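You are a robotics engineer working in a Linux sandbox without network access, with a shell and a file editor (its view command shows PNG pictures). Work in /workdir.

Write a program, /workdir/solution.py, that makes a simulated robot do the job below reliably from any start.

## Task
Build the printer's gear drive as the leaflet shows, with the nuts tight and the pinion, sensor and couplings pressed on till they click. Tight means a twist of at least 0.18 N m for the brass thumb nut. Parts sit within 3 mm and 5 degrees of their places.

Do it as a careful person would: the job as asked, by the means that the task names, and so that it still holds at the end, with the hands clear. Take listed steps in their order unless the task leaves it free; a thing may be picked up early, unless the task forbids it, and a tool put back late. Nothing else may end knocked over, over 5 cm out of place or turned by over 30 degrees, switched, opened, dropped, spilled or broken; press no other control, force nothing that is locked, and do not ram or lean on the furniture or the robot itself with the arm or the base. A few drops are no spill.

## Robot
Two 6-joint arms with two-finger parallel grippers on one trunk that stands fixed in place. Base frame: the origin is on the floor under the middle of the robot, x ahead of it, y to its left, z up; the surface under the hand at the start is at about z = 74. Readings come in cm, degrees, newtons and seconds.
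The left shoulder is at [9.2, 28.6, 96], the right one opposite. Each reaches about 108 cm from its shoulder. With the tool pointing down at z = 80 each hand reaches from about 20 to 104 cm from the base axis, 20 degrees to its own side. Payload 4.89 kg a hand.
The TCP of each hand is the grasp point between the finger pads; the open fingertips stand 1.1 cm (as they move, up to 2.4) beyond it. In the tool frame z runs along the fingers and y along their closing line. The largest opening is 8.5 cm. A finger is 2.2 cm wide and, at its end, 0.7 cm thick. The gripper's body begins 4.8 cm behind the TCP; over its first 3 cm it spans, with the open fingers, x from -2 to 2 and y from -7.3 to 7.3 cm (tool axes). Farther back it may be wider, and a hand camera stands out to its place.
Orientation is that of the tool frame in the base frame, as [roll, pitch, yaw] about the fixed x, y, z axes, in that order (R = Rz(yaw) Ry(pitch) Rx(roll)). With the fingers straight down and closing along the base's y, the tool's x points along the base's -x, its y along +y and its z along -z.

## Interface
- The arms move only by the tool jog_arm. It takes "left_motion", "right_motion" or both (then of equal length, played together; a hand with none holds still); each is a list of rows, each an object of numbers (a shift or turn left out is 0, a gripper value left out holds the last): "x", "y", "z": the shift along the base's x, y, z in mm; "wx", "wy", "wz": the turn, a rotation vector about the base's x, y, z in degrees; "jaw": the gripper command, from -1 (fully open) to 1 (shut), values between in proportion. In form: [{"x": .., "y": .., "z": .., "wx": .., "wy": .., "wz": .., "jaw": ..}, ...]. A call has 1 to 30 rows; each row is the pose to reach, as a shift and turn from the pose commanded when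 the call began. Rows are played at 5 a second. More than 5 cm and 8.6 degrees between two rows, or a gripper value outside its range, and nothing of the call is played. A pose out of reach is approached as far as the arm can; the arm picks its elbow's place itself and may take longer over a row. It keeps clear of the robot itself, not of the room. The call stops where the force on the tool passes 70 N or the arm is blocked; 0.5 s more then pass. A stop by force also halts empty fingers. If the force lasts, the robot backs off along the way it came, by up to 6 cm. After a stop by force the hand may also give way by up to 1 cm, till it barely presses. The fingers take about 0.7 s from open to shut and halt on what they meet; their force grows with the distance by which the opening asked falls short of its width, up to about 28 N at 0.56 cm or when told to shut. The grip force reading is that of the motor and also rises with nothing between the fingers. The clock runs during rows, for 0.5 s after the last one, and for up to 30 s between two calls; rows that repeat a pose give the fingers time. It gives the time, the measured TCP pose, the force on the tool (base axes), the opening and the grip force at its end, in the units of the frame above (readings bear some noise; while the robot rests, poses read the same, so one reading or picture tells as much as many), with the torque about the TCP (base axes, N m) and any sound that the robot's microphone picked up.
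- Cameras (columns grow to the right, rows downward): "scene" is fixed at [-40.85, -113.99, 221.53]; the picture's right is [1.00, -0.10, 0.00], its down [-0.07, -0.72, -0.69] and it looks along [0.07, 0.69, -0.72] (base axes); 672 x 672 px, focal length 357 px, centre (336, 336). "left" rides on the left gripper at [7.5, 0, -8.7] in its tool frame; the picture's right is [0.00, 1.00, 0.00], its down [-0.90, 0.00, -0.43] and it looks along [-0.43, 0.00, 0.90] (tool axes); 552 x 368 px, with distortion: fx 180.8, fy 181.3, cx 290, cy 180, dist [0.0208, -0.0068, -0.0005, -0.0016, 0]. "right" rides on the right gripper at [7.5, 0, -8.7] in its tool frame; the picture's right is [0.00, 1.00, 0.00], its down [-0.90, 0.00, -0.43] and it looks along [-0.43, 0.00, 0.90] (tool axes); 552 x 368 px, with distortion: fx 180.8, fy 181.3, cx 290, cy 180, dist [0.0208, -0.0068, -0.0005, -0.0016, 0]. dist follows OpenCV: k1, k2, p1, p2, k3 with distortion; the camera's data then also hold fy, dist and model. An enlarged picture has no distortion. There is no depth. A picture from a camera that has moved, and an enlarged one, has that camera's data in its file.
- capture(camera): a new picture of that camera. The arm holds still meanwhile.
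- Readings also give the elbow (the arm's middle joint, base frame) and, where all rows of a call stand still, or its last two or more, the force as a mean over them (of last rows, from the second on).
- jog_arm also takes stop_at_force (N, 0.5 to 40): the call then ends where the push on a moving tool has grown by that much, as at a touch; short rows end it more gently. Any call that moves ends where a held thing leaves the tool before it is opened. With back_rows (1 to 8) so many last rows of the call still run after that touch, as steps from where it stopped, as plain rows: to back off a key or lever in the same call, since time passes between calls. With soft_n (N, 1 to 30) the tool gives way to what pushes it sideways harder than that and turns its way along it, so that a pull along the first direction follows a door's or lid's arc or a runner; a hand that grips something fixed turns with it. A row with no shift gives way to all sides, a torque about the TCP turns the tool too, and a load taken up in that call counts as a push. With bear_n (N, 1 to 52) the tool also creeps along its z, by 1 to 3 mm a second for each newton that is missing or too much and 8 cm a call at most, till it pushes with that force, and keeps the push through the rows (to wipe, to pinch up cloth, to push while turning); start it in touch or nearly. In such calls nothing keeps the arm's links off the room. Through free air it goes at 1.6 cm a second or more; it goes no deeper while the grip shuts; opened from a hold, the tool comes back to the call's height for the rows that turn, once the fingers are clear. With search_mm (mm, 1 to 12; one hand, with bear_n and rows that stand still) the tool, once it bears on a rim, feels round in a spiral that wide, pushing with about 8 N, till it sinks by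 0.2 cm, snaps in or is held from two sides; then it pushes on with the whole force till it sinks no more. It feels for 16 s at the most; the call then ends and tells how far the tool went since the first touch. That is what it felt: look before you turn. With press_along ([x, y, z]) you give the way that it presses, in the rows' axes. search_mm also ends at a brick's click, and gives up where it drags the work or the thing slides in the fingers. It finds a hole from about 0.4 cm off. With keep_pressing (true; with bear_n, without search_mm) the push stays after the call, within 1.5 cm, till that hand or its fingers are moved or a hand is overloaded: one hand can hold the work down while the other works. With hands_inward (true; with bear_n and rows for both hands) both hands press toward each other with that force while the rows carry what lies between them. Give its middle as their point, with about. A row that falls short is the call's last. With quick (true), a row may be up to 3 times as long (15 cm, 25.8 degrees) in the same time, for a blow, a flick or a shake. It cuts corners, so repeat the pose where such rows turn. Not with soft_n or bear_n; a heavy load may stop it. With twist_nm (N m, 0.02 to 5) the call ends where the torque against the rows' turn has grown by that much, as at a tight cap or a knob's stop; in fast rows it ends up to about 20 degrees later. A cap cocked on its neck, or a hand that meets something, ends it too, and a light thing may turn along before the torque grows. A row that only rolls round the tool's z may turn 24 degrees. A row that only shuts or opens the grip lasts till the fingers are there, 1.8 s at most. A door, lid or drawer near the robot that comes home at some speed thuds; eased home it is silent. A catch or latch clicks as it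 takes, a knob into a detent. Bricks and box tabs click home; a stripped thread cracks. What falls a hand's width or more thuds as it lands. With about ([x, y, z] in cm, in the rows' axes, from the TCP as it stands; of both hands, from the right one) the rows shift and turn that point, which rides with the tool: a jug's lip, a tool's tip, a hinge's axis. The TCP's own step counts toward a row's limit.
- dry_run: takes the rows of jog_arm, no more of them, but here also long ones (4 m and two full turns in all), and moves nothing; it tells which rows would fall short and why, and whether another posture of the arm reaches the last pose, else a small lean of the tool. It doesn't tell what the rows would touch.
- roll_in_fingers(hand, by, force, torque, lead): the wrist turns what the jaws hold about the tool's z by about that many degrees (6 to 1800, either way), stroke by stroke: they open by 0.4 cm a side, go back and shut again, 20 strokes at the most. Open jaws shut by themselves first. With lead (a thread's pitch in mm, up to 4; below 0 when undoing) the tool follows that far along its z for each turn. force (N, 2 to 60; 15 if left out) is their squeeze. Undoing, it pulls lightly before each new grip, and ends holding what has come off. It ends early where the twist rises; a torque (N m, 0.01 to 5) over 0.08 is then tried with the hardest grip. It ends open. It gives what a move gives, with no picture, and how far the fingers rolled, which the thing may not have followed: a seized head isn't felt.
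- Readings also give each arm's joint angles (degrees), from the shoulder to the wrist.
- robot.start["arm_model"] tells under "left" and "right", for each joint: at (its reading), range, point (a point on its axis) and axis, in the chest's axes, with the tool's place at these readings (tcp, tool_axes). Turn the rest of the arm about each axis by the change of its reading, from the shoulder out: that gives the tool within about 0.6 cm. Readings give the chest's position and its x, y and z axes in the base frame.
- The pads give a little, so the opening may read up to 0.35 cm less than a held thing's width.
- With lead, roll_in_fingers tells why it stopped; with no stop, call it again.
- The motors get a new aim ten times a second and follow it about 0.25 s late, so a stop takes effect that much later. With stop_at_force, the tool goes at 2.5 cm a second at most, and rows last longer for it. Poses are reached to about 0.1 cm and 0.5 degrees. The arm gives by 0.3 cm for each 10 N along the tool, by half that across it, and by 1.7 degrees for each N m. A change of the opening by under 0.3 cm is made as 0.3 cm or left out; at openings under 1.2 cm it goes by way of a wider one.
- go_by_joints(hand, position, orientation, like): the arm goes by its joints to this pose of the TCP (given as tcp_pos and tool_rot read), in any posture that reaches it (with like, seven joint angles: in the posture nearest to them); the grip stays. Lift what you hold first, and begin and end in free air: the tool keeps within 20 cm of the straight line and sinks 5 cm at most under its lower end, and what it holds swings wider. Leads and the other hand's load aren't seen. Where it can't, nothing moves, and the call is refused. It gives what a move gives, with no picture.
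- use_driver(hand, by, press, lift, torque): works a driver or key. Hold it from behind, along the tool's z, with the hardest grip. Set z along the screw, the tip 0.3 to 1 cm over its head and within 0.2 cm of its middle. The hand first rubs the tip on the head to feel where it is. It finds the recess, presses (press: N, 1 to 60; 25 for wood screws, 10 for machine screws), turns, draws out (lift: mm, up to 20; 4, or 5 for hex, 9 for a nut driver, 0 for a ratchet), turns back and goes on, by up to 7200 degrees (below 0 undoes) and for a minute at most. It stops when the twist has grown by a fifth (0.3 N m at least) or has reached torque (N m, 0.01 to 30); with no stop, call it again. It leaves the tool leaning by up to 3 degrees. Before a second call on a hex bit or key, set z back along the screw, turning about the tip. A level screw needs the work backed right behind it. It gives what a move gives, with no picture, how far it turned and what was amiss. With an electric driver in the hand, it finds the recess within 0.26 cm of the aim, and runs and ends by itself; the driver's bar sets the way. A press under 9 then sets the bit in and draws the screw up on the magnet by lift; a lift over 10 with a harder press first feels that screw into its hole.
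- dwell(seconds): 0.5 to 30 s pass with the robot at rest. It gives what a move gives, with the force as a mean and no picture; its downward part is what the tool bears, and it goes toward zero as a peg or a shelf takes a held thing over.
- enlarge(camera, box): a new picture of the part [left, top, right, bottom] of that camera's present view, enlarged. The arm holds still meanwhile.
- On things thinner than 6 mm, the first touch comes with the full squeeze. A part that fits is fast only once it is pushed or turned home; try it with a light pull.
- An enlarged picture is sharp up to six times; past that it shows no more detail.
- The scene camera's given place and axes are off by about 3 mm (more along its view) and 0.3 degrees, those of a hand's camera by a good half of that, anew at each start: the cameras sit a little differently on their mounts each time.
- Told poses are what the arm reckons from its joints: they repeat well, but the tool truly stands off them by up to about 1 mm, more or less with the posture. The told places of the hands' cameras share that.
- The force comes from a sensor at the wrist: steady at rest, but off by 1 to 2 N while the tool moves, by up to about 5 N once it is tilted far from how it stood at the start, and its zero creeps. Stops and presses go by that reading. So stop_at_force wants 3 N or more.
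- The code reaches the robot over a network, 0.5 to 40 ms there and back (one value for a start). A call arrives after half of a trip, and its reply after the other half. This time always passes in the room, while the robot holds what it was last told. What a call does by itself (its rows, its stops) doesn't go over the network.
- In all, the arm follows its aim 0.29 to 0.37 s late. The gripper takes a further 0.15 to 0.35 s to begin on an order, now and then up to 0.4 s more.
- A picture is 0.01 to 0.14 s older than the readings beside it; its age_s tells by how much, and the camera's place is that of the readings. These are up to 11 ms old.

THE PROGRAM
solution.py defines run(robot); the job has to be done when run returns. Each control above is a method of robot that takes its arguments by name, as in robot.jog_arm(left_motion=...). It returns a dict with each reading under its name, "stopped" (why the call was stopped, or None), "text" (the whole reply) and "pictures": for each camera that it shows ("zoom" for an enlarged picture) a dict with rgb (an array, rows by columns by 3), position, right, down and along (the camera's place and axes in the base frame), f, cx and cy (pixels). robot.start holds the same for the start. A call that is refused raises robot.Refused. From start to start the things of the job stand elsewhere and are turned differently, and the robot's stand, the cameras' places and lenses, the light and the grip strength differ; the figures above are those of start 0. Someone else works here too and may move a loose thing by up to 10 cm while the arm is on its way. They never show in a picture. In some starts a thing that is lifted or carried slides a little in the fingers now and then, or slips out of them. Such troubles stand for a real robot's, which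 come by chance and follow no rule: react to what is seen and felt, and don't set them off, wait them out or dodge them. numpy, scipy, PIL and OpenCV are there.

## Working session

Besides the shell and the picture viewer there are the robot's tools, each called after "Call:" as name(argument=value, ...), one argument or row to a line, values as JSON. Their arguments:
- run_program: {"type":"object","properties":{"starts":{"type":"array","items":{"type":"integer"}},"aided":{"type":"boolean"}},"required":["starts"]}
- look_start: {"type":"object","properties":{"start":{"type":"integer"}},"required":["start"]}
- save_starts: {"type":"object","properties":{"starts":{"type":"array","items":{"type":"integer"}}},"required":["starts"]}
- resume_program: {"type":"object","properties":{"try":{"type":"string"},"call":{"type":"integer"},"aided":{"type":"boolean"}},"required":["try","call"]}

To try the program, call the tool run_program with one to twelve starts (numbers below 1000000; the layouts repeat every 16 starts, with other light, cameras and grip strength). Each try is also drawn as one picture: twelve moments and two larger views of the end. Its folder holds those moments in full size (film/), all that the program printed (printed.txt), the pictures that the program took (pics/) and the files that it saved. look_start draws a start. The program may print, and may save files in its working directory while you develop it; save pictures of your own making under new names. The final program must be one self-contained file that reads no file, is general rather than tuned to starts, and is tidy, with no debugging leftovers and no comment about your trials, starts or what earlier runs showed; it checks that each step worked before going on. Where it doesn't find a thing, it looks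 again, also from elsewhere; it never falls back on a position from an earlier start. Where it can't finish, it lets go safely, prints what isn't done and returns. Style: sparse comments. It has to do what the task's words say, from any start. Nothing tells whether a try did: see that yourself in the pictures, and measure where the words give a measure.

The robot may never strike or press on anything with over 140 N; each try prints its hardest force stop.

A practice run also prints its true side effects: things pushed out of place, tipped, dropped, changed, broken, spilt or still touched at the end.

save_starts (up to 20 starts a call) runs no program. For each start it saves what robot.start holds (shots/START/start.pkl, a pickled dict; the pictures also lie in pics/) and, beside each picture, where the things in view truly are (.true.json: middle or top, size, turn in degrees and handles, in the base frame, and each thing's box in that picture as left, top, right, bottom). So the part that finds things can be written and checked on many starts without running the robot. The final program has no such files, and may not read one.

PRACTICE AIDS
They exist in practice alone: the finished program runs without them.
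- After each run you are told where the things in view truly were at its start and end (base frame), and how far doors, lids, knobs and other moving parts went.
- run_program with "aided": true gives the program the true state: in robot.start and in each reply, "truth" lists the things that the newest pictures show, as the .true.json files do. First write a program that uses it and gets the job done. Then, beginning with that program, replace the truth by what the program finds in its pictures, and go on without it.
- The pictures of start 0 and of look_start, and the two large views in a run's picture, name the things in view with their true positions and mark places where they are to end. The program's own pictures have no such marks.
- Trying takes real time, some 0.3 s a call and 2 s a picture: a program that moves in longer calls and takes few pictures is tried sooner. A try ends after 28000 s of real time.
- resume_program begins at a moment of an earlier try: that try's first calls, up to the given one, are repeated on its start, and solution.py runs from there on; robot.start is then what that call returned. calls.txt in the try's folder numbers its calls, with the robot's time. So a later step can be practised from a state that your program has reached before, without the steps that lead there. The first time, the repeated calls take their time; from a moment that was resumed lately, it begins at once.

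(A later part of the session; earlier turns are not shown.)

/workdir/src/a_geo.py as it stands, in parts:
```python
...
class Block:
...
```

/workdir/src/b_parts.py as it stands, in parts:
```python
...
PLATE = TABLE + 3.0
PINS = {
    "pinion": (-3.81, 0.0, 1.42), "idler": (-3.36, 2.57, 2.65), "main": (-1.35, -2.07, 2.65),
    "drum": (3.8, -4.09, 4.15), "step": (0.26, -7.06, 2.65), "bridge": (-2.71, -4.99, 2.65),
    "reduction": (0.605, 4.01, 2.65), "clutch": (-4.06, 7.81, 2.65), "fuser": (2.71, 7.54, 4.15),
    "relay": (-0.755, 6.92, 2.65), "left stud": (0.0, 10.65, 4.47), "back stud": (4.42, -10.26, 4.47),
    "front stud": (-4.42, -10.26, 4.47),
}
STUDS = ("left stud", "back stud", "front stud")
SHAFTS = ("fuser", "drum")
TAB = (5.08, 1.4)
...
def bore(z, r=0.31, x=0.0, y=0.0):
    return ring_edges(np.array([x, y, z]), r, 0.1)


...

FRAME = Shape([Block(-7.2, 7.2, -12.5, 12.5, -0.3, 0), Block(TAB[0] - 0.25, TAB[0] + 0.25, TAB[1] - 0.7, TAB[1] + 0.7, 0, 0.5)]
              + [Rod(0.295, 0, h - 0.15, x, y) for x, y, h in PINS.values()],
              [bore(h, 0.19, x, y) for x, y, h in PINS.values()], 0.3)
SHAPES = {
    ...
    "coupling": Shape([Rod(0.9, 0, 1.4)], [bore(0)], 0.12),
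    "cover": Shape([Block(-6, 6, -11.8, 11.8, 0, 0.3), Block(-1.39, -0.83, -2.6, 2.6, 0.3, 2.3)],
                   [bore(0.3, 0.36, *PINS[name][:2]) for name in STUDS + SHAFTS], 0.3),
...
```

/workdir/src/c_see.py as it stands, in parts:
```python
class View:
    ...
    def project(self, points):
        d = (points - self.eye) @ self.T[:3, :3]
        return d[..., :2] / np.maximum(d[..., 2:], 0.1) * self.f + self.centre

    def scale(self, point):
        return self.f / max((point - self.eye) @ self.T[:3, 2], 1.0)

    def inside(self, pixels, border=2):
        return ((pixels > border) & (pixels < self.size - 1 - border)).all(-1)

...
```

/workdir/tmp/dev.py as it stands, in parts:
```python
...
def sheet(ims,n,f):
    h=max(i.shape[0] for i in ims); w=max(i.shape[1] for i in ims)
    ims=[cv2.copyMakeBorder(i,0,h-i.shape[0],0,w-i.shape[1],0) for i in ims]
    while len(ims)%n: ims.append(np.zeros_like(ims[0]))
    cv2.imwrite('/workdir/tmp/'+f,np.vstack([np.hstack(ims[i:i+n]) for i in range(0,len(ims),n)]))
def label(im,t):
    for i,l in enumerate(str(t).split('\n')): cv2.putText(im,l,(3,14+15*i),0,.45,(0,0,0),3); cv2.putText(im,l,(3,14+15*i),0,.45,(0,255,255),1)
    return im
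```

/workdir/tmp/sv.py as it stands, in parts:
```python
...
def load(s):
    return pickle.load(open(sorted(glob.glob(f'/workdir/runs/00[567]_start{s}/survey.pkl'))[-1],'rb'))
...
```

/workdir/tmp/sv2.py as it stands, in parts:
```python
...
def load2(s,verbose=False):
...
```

```bash
cd /workdir; cat tmp/dev.py tmp/sv.py tmp/sv2.py tmp/e4.py
```

```text
import sys,glob,pickle,os
import numpy as np, cv2
np.set_printoptions(precision=3,suppress=True,linewidth=170)
for f in sorted(glob.glob('/workdir/src/[a-y]_*.py')): exec(compile(open(f).read(),f,'exec'))
def camT(p):
    M=np.c_[p['right'],p['down'],p['along']]; u,_,v=np.linalg.svd(M); return pose(u@v,p['position'])
def V(p): return View(p,camT(p))
def draw(view,bodies,k=1,crop=None,col=(0,0,255),covers=()):
    im=cv2.resize(view.rgb[:,:,::-1],None,fx=k,fy=k,interpolation=cv2.INTER_CUBIC).copy()
    for b in bodies:
        P,_,t=b.edges(view.eye,list(covers)+view.covers)
        for q,tt in zip((view.project(P)+0.5)*k-0.5,t):
            if abs(q).max()<1e4: cv2.circle(im,(int(q[0]*16),int(q[1]*16)),14,(255,0,255) if tt else col,-1,cv2.LINE_AA,4)
    if crop:
        c=(view.project(bodies[0].middle)+.5)*k; h=crop*view.scale(bodies[0].middle)*k
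        im=cv2.resize(cv2.getRectSubPix(im,(int(2*h),int(2*h)),(float(c[0]),float(c[1]))),(240,240),interpolation=cv2.INTER_AREA)
    return im[::-1,::-1].copy()
def sheet(ims,n,f):
    h=max(i.shape[0] for i in ims); w=max(i.shape[1] for i in ims)
    ims=[cv2.copyMakeBorder(i,0,h-i.shape[0],0,w-i.shape[1],0) for i in ims]
    while len(ims)%n: ims.append(np.zeros_like(ims[0]))
    cv2.imwrite('/workdir/tmp/'+f,np.vstack([np.hstack(ims[i:i+n]) for i in range(0,len(ims),n)]))
def label(im,t):
    for i,l in enumerate(str(t).split('\n')): cv2.putText(im,l,(3,14+15*i),0,.45,(0,0,0),3); cv2.putText(im,l,(3,14+15*i),0,.45,(0,255,255),1)
    return im
import pickle,glob
def load(s):
    return pickle.load(open(sorted(glob.glob(f'/workdir/runs/00[567]_start{s}/survey.pkl'))[-1],'rb'))
import numpy as np, cv2
def ortho(pics,x0,x1,y0,y1,z,res):
    xs=np.arange(x1,x0,-res); ys=np.arange(y1,y0,-res)
    X,Y=np.meshgrid(xs,ys,indexing='ij'); P=np.stack([X,Y,np.full_like(X,z)],-1)
    out=np.zeros(X.shape+(3,),np.uint8); best=np.full(X.shape,1e9)
    for p in pics:
        d=P-p['position']; Z=d@p['along']; u=(d@p['right'])/Z*p['f']+p['cx']; v=(d@p['down'])/Z*p['f']+p['cy']
        h,w=p['rgb'].shape[:2]
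        im=cv2.remap(p['rgb'],u.astype('f4'),v.astype('f4'),cv2.INTER_LINEAR)
        c=np.hypot(d[...,0],d[...,1]); ok=(u>0)&(v>0)&(u<w-1)&(v<h-1)&(c<best-1e-3)
        out[ok]=im[ok]; best[ok]=c[ok]
    return out[:,:,::-1].copy()
YO={0:0,1:-15,2:-10,3:-10,4:-5,5:-10,6:-5,7:-5,8:-15,9:-15,10:-15,11:0,12:-10,13:-10,14:-15,15:-10}
XO={s:5*(s in(10,12)) for s in range(16)}
from dev import *
import sv
from sv import YO,XO
STARTS=[0,1,2,3,4,5,6,7,8,9,10,12]
def mkview(o,mount,offset):
    T=shifted(o[3],offset); w=o[4]
    v=View(o[5],T@mount,[Body(Shape(finger_blocks(w)+link_blocks(w)+PALM[:1]),T)]); v.side,v.tag,v.point=o[0],o[1],np.array(o[2],float); return v
def load2(s,verbose=False):
    out=pickle.load(open(glob.glob(f'/workdir/runs/012_start{s}/survey2.pkl')[0],'rb'))
    F=np.array([81.9+XO[s%16],8.7+YO[s%16],77.]); views=[]; frame=None
    for side in('left','right'):
        mine=[o for o in out if o[0]==side and o[1]!='dry']
        off=Z*(77-[o for o in mine if o[1]=='touch'][0][2])
        cal=[mkview(o,MOUNT,off) for o in mine if o[1]=='cal']
        b,e=calibrate(Body(FRAME,pose(p=F)),cal)
        if verbose: print(s,side,off[2].round(2),b.T[:3,3]-F,rotvec(b.T[:3,:3]),rotvec(e[:3,:3]),e[:3,3],[edge_score(b,[v]).round(2).item() for v in cal])
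        if frame is None: frame=b
        else: off=off+frame.T[:3,3]-b.T[:3,3]
        views+=[mkview(o,MOUNT@e,off) for o in mine if o[1]!='touch']
    return frame,views


import pickle, os
CLOSE={0: [[69.8, 53.0, 75.6], [71.6, -10.0, 75.3], [77.5, -11.8, 76.0], [75.2, -20.8, 76.0], [71.4, -21.9, 75.3], [76.7, -28.4, 76.0], [77.4, -35.1, 75.0], [82.4, -35.3, 74.7]], 1: [[76.2, 34.7, 75.9], [71.6, -25.0, 75.3], [78.2, -29.6, 76.0], [76.1, -39.6, 76.0], [73.1, -44.8, 76.0], [67.1, -52.3, 74.7]], 2: [[84.1, 30.8, 75.9], [94.6, 30.2, 75.8], [88.4, -16.1, 74.6], [71.6, -21.0, 75.3], [78.6, -21.3, 76.0], [87.9, -22.9, 76.0], [63.3, -28.1, 74.7], [81.7, -44.6, 75.3]], 3: [[93.2, 39.6, 75.9], [91.7, 11.2, 75.3], [76.2, -16.5, 75.4], [71.6, -20.0, 75.3], [79.0, -29.8, 76.0], [74.3, -30.7, 76.0], [71.5, -34.3, 75.3], [78.0, -40.5, 75.4]], 4: [[87.6, 39.4, 75.9], [71.6, -15.0, 75.3], [75.3, -16.6, 76.0], [76.3, -21.4, 76.0], [68.0, -34.8, 74.7], [77.7, -41.5, 74.6]], 5: [[90.7, 34.1, 75.9], [81.3, -15.0, 74.6], [71.6, -20.0, 75.3], [73.2, -30.2, 76.0], [78.1, -46.9, 74.6]], 6: [[71.4, 47.7, 75.7], [89.8, 47.4, 75.8], [93.6, 39.8, 75.9], [71.6, -15.0, 75.3], [76.2, -18.7, 76.0], [75.7, -25.8, 76.0], [63.7, -30.9, 74.7], [72.7, -32.8, 75.3], [74.0, -37.9, 75.2], [83.3, -40.0, 75.4]], 7: [[80.2, 47.9, 75.7], [78.4, -11.6, 75.4], [85.9, -15.9, 75.4], [87.0, -20.8, 76.0], [71.6, -20.8, 75.3], [78.8, -24.9, 76.0], [66.1, -26.4, 74.7], [73.0, -34.5, 75.2]], 8: [[84.5, 37.6, 75.9], [67.5, 26.1, 75.3], [75.8, -21.4, 74.8], [77.9, -26.9, 76.0], [73.0, -30.6, 76.0], [77.2, -34.2, 76.0], [64.5, -36.2, 74.7], [68.0, -47.9, 75.0]], 9: [[83.2, 37.4, 75.8], [92.5, 32.8, 75.9], [85.0, -19.7, 74.6], [78.5, -26.7, 75.3], [79.1, -30.8, 76.0], [74.1, -32.8, 76.0], [78.7, -40.7, 75.4]], 10: [[82.3, 38.0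, 75.3], [99.4, 28.7, 75.8], [76.6, -25.0, 75.3], [80.8, -30.2, 76.0], [62.6, -32.6, 74.7], [79.5, -35.2, 76.0], [88.1, -50.0, 75.4]], 11: [[86.7, 47.6, 75.9], [81.2, -6.3, 75.4], [77.2, -10.0, 76.0], [71.6, -10.0, 75.3], [77.2, -14.6, 76.0], [64.3, -26.6, 74.7]], 12: [[85.2, 45.1, 75.3], [100.1, 38.3, 75.7], [89.9, -15.0, 74.6], [82.3, -17.9, 75.3], [83.1, -27.8, 76.0], [79.0, -32.2, 76.0], [68.0, -39.6, 74.7]], 13: [[88.7, 43.0, 75.6], [71.6, -20.0, 75.3], [76.6, -22.7, 76.0], [75.5, -26.0, 76.0], [65.1, -33.0, 74.7], [74.2, -35.2, 76.0]], 14: [[78.9, 14.8, 75.9], [99.0, 7.5, 75.3], [79.2, -23.5, 76.0], [71.6, -25.0, 75.3], [76.1, -32.5, 76.0], [77.9, -35.9, 76.0]], 15: [[94.7, 39.9, 75.8], [94.5, 28.0, 75.8], [85.1, -16.4, 75.4], [71.6, -20.0, 75.3], [78.8, -28.5, 76.0], [72.3, -31.3, 75.3], [79.0, -42.5, 76.0], [72.8, -43.8, 75.3]]}
YO={0: 0, 1: -15, 2: -10, 3: -10, 4: -5, 5: -10, 6: -5, 7: -5, 8: -15, 9: -15, 10: -15, 11: 0, 12: -10, 13: -10, 14: -15, 15: -10}

def viewpoint(h, point, dist, yaw=None):
    out = unit((point - h.shoulder) * [1, 1, 0]); best = (np.inf, None)
    for t in (0, 12, 24, 36):
        for psi in ((yaw,) if yaw is not None else (0, 30, -30)):
            R = turn(np.cross(out, Z), t) @ turn(Z, psi) @ swing(X, out) @ DOWN
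            for b in (0, 10, 20):
                ray = R @ turn(Y, -b) @ Z
                T = pose(R, point - ray * dist - R @ MOUNT[:3, 3])
                c = angle(ray, -Z) / 30 + h.strain(T) + t / 100 + 100 * (T[0, 3] > 94 + 4 * (point[0] > 95 and False))
                if c < best[0]: best = (c, T)
    return best[1] if best[0] < 50 else None
def run(robot):
    s = int(os.getcwd().split("start")[-1]); lay = s % 16
    L, Rr = Hand(robot, "left"), Hand(robot, "right")
    F = np.array([81.9 + 5 * (lay in (10, 12)), 8.7 + YO[lay], 77.0])
    out = []
    def shot(h, tag, p, span):
        v = h.look(np.array(p, float), span); out.append((h.side, tag, p, h.T, h.width, dict(rgb=v.rgb, f=v.f, cx=v.centre[0] + .5, cy=v.centre[1] + .5)))
    park = lambda h: h.move(pose(DOWN, (48, h.sign * 52, 105)))
    park(Rr)
    for h in (L, Rr):
        h.move(pose(DOWN, (82, 0, 103)), width=0); shot(h, "first", (82, 0, 76), 38)
        T = pose(DOWN, F + [-6.1, 5 * h.sign, 2.4 + .8]); print(h.strain(T))
        h.move(shifted(T, Z * 5), T); h.move(shifted(T, -Z * 1.6), step=.15, stop_at_force=3); out.append((h.side, "touch", h.T[2, 3] - 2.4, h.T)); print(h.side, h.T[:3, 3] - T[:3, 3])
        h.move(shifted(T, Z * 6), width=8.5)
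        for yaw in (-75, 0, 75):
            T = viewpoint(h, F, 24, yaw); h.move(T); shot(h, "cal", F, 22); print((h.T[:3, 3] - T[:3, 3]).round(2), rotvec(h.T[:3, :3] @ T[:3, :3].T).round(1))
        for x, y in ((90, 15), (90, 45), (62, 45), (62, 15)):
            T = pose(DOWN, (min(84, x + 5), y * h.sign, 102)); h.move(T); shot(h, "survey", (x, y * h.sign, 74), 33); print((h.T[:3, 3] - T[:3, 3]).round(2), rotvec(h.T[:3, :3] @ T[:3, :3].T).round(1))
        for c in CLOSE[lay]:
            if (c[1] > F[1]) == (h is L):
                T = viewpoint(h, np.array(c), 20)
                if T is None: print("no view", c); continue
                h.move(T, width=4); shot(h, "close", c, 10)
        park(h)
        if lay in (0, 1):
            rng = np.random.default_rng(lay); res = []
            while len(res) < 120:
                a = rng.uniform(0, 360); T = pose(turn([np.cos(a), np.sin(a), 0], rng.uniform(25, 65)) @ turn(Z, rng.uniform(-180, 180)) @ DOWN, (rng.uniform(50, 100), h.sign * rng.uniform(-26, 52), rng.uniform(77, 88)))
                if not np.isfinite(h.strain(T)): continue
                P = h.between(h.T, T, 4); P = P[::-4][::-1]
                rows = [dict(zip(("x", "y", "z", "wx", "wy", "wz"), np.r_[10 * (Q[:3, 3] - h.T[:3, 3]), rotvec(Q[:3, :3] @ h.T[:3, :3].T)].tolist())) for Q in P]
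                try: r = robot.dry_run(**{h.side + "_motion": rows}); r.pop("pictures", None)
                except robot.Refused as e: r = dict(text="REFUSED " + str(e))
                res.append((T, len(P), r))
            out.append((h.side, "dry", res))
    pickle.dump(out, open("survey2.pkl", "wb"))
```

View /workdir/start0/pics/000_scene.png

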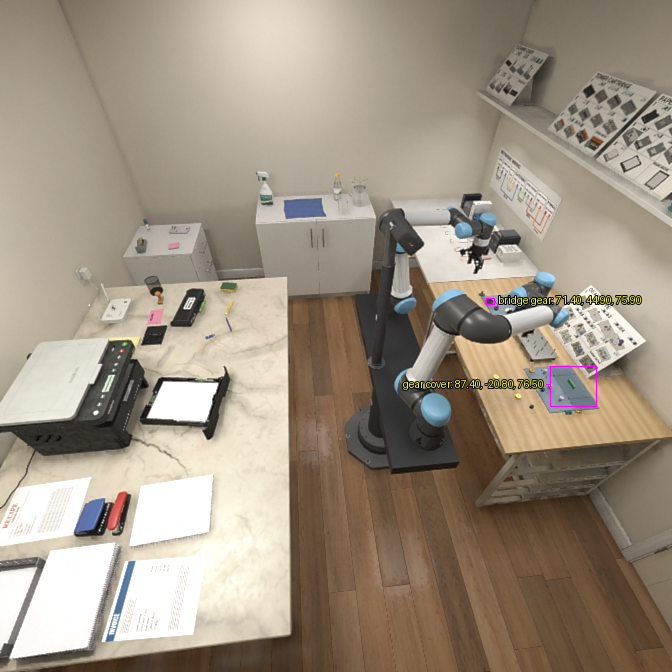

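```bash
cd /workdir; python3 - <<'E'
import re
s=open('src/b_parts.py').read()
a=s.index('PINS = {'); b=s.index('STUDS =')
s=s[:a]+'''PINS = {
    "pinion": (-3.81, 0.0, 1.39), "idler": (-3.36, 2.575, 2.57), "main": (-1.34, -2.08, 2.57),
    "drum": (3.82, -4.1, 4.07), "step": (0.27, -7.08, 2.57), "bridge": (-2.7, -5.0, 2.57),
    "reduction": (0.62, 4.02, 2.57), "clutch": (-4.05, 7.84, 2.57), "fuser": (2.73, 7.56, 4.07),
    "relay": (-0.745, 6.95, 2.57), "left stud": (0.0, 10.665, 4.465), "back stud": (4.43, -10.28, 4.465),
    "front stud": (-4.43, -10.28, 4.465),
}
'''+s[b:]
s=s.replace("Block(TAB[0] - 0.25, TAB[0] + 0.25, TAB[1] - 0.7, TAB[1] + 0.7, 0, 0.5)","Block(TAB[0] - 0.22, TAB[0] + 0.22, TAB[1] - 0.7, TAB[1] + 0.7, 0, 0.43)").replace("h - 0.15, x, y)","h - 0.176, x, y)").replace("bore(h, 0.19, x, y)","bore(h, 0.176, x, y)").replace("Block(-1.39, -0.83,","Block(-1.41, -0.81,")
open('src/b_parts.py','w').write(s)
E
cd tmp; cat > t1.py <<'E'
from sv2 import *
import time
for s in (0,2):
    t=time.time(); frame,views=load2(s,True); print(time.time()-t)
    ims=[label(v.rgb[::-1,::-1,::-1].copy(),f"{v.side} {v.tag} {v.point}") for v in views if v.tag in('first','survey')]
    print(ims[0].shape)
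    sheet(ims,3,f'm{s}.png')
E
python3 t1.py
```

```text
0 left -0.01 [ 0.003 -0.021  0.   ] [-0.001 -0.002 -0.024] [-0.02   0.009  0.004] [ 0.031  0.108 -0.011] [0.94, 0.94, 0.93]
0 right 0.01 [-0.007 -0.038  0.   ] [-0.003  0.    -0.075] [-0.     0.02   0.015] [-0.046 -0.091  0.178] [0.9, 0.88, 0.91]
0.6245105266571045
(372, 552, 3)
2 left -0.02 [ 0.056 -0.004 -0.   ] [-0.001 -0.     0.044] [0.011 0.014 0.009] [-0.029  0.015 -0.324] [0.89, 0.9, 0.91]
2 right -0.07 [0.035 0.03  0.   ] [ 0.002 -0.001 -0.224] [ 0.035 -0.018 -0.011] [-0.111 -0.151  0.149] [0.9, 0.89, 0.9]
0.6048688888549805
(372, 552, 3)
```

View /workdir/tmp/m2.png

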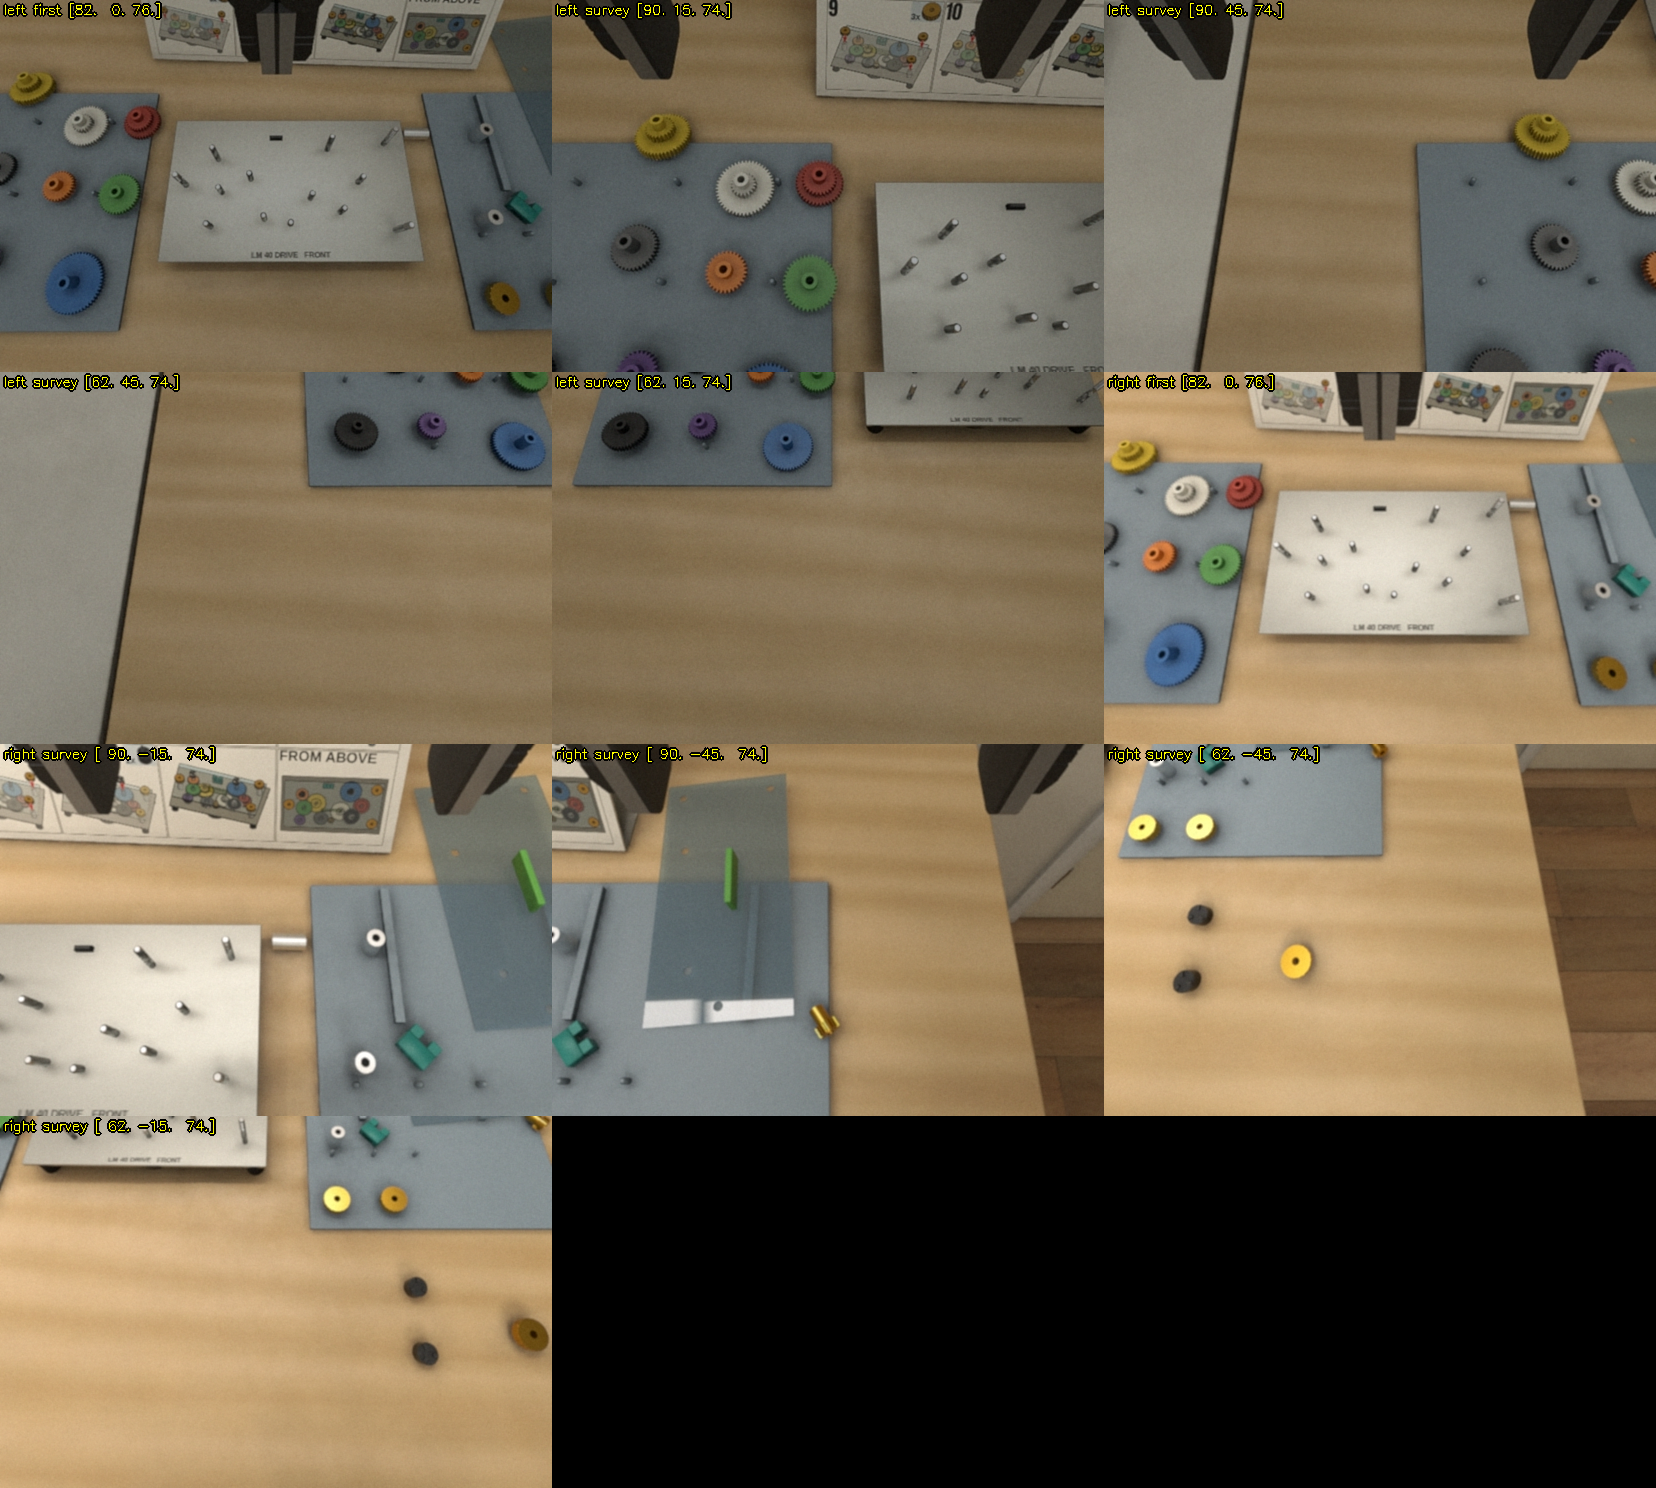

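```bash
cd /workdir/tmp; cat > t1.py <<'E'
from sv2 import *
ims=[]
for s in (3,5,8,10):
    frame,views=load2(s)
    ims+=[label(cv2.resize(v.rgb[::-1,::-1,::-1],None,fx=.55,fy=.55,interpolation=cv2.INTER_AREA),f"{s} {v.point}") for v in views if v.tag in('close',)]
sheet(ims,5,f'm0.png')
E
python3 t1.py
```

```text
(no output)
```

View /workdir/tmp/m0.png

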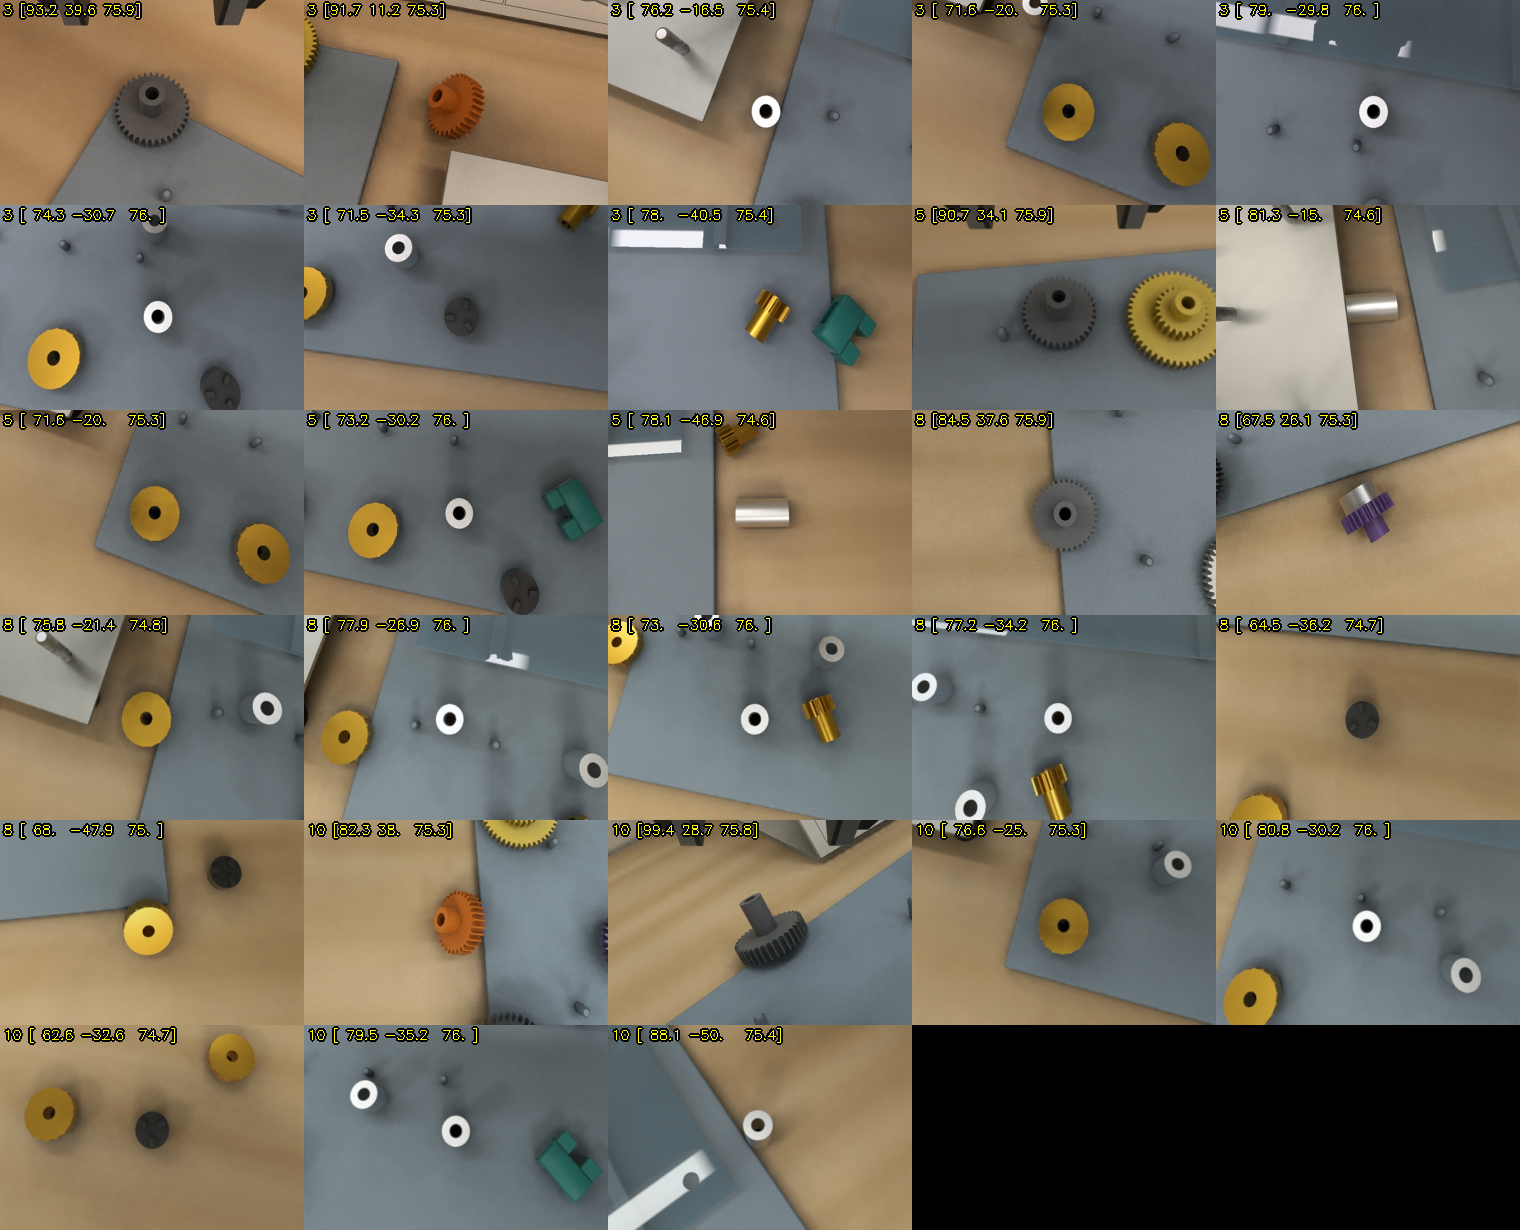

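```bash
cd /workdir/tmp; cat > t1.py <<'E'
from sv2 import *
ims=[]
def crop(v,p,h=2.0):
    c=v.project(np.array(p,float)); k=h*v.scale(np.array(p,float))
    if not v.inside(c,k*.6): return None
    im=cv2.resize(cv2.getRectSubPix(v.rgb[:,:,::-1].copy(),(int(2*k),int(2*k)),(float(c[0]),float(c[1]))),(250,250),interpolation=cv2.INTER_CUBIC)
    return (255*(im/255.)**.6).astype('u1')[::-1,::-1].copy()
for s,p in ((3,[71.5,-34.3,75.3]),(8,[64.5,-36.2,74.7]),(5,[70.5,-32.3,75.3])):
    frame,views=load2(s)
    for v in views:
        im=crop(v,p)
        if im is not None: ims.append(label(im,f'{s} {v.tag}'))
frame,views=load2(5)
sheet(ims,6,'m0.png')
sheet([v.rgb[::-1,::-1,::-1].copy() for v in views if v.tag=='survey' and v.side=='right'],2,'m1.png')
print(sv.load(5)[1])
E
python3 t1.py | cut -c1-1500; ls ../runs/011_start0 ../runs/011_start0/pics | head -50
```

```text
[{'name': 'main gear', 'centre': [78.6, 29.4, 75.9], 'size': [4.7, 4.7, 2.7], 'yaw': -8.0, 'tilt': 0, 'foot_top_z': [74.6, 77.3]}, {'name': 'bridge gear', 'centre': [70.0, 39.6, 75.9], 'size': [4.3, 4.3, 2.7], 'yaw': -139.0, 'tilt': 0, 'foot_top_z': [74.6, 77.3]}, {'name': 'step gear', 'centre': [91.0, 14.8, 75.9], 'size': [3.9, 3.9, 2.7], 'yaw': -176.0, 'tilt': 0, 'foot_top_z': [74.6, 77.3]}, {'name': 'drum gear', 'centre': [73.0, 19.4, 75.9], 'size': [5.1, 5.1, 2.7], 'yaw': -90.0, 'tilt': 0, 'foot_top_z': [74.6, 77.3]}, {'name': 'idler gear', 'centre': [90.7, 34.1, 75.9], 'size': [3.5, 3.5, 2.7], 'yaw': -176.0, 'tilt': 0, 'foot_top_z': [74.6, 77.3]}, {'name': 'reduction gear', 'centre': [89.8, 28.2, 75.9], 'size': [4.7, 4.7, 2.7], 'yaw': -90.0, 'tilt': 0, 'foot_top_z': [74.6, 77.3]}, {'name': 'relay gear', 'centre': [81.8, 22.6, 75.9], 'size': [3.9, 3.9, 2.7], 'yaw': 33.0, 'tilt': 0, 'foot_top_z': [74.6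, 77.3]}, {'name': 'fuser gear', 'centre': [83.4, 38.8, 75.9], 'size': [2.9, 2.9, 2.7], 'yaw': -52.0, 'tilt': 0, 'foot_top_z': [74.6, 77.3]}, {'name': 'clutch gear', 'centre': [71.2, 25.0, 75.9], 'size': [2.7, 2.7, 2.7], 'yaw': 174.0, 'tilt': 0, 'foot_top_z': [74.6, 77.3]}, {'name': 'gear cover', 'centre': [87.4, -30.8, 76.5], 'size': [23.6, 12.0, 2.3], 'yaw': -90.0, 'tilt': 0, 'foot_top_z': [75.4, 77.7], 'handles': [[86.3, -30.8, 76.9]]}, {'name': 'spacer sleeve', 'centre': [73.2, -30.2, 76.0], 'size': [1.4, 1.4, 2.8], 'yaw': 127.0, 'tilt': 0, 'foot_top_z': [74.6, 77.4]}, {'
../runs/011_start0:
calls.txt
film
film.png
log.pkl
pics
printed.txt
solution.py

../runs/011_start0/pics:
000_left.json
000_left.png
000_right.json
000_right.png
000_scene.json
000_scene.png
003_zoom.json
003_zoom.png
006_zoom.json
006_zoom.png
020_zoom.json
020_zoom.png
028_zoom.json
028_zoom.png
039_zoom.json
039_zoom.png
044_zoom.json
044_zoom.png
048_zoom.json
048_zoom.png
057_zoom.json
057_zoom.png
066_zoom.json
066_zoom.png
072_zoom.json
072_zoom.png
079_zoom.json
079_zoom.png
085_zoom.json
085_zoom.png
```

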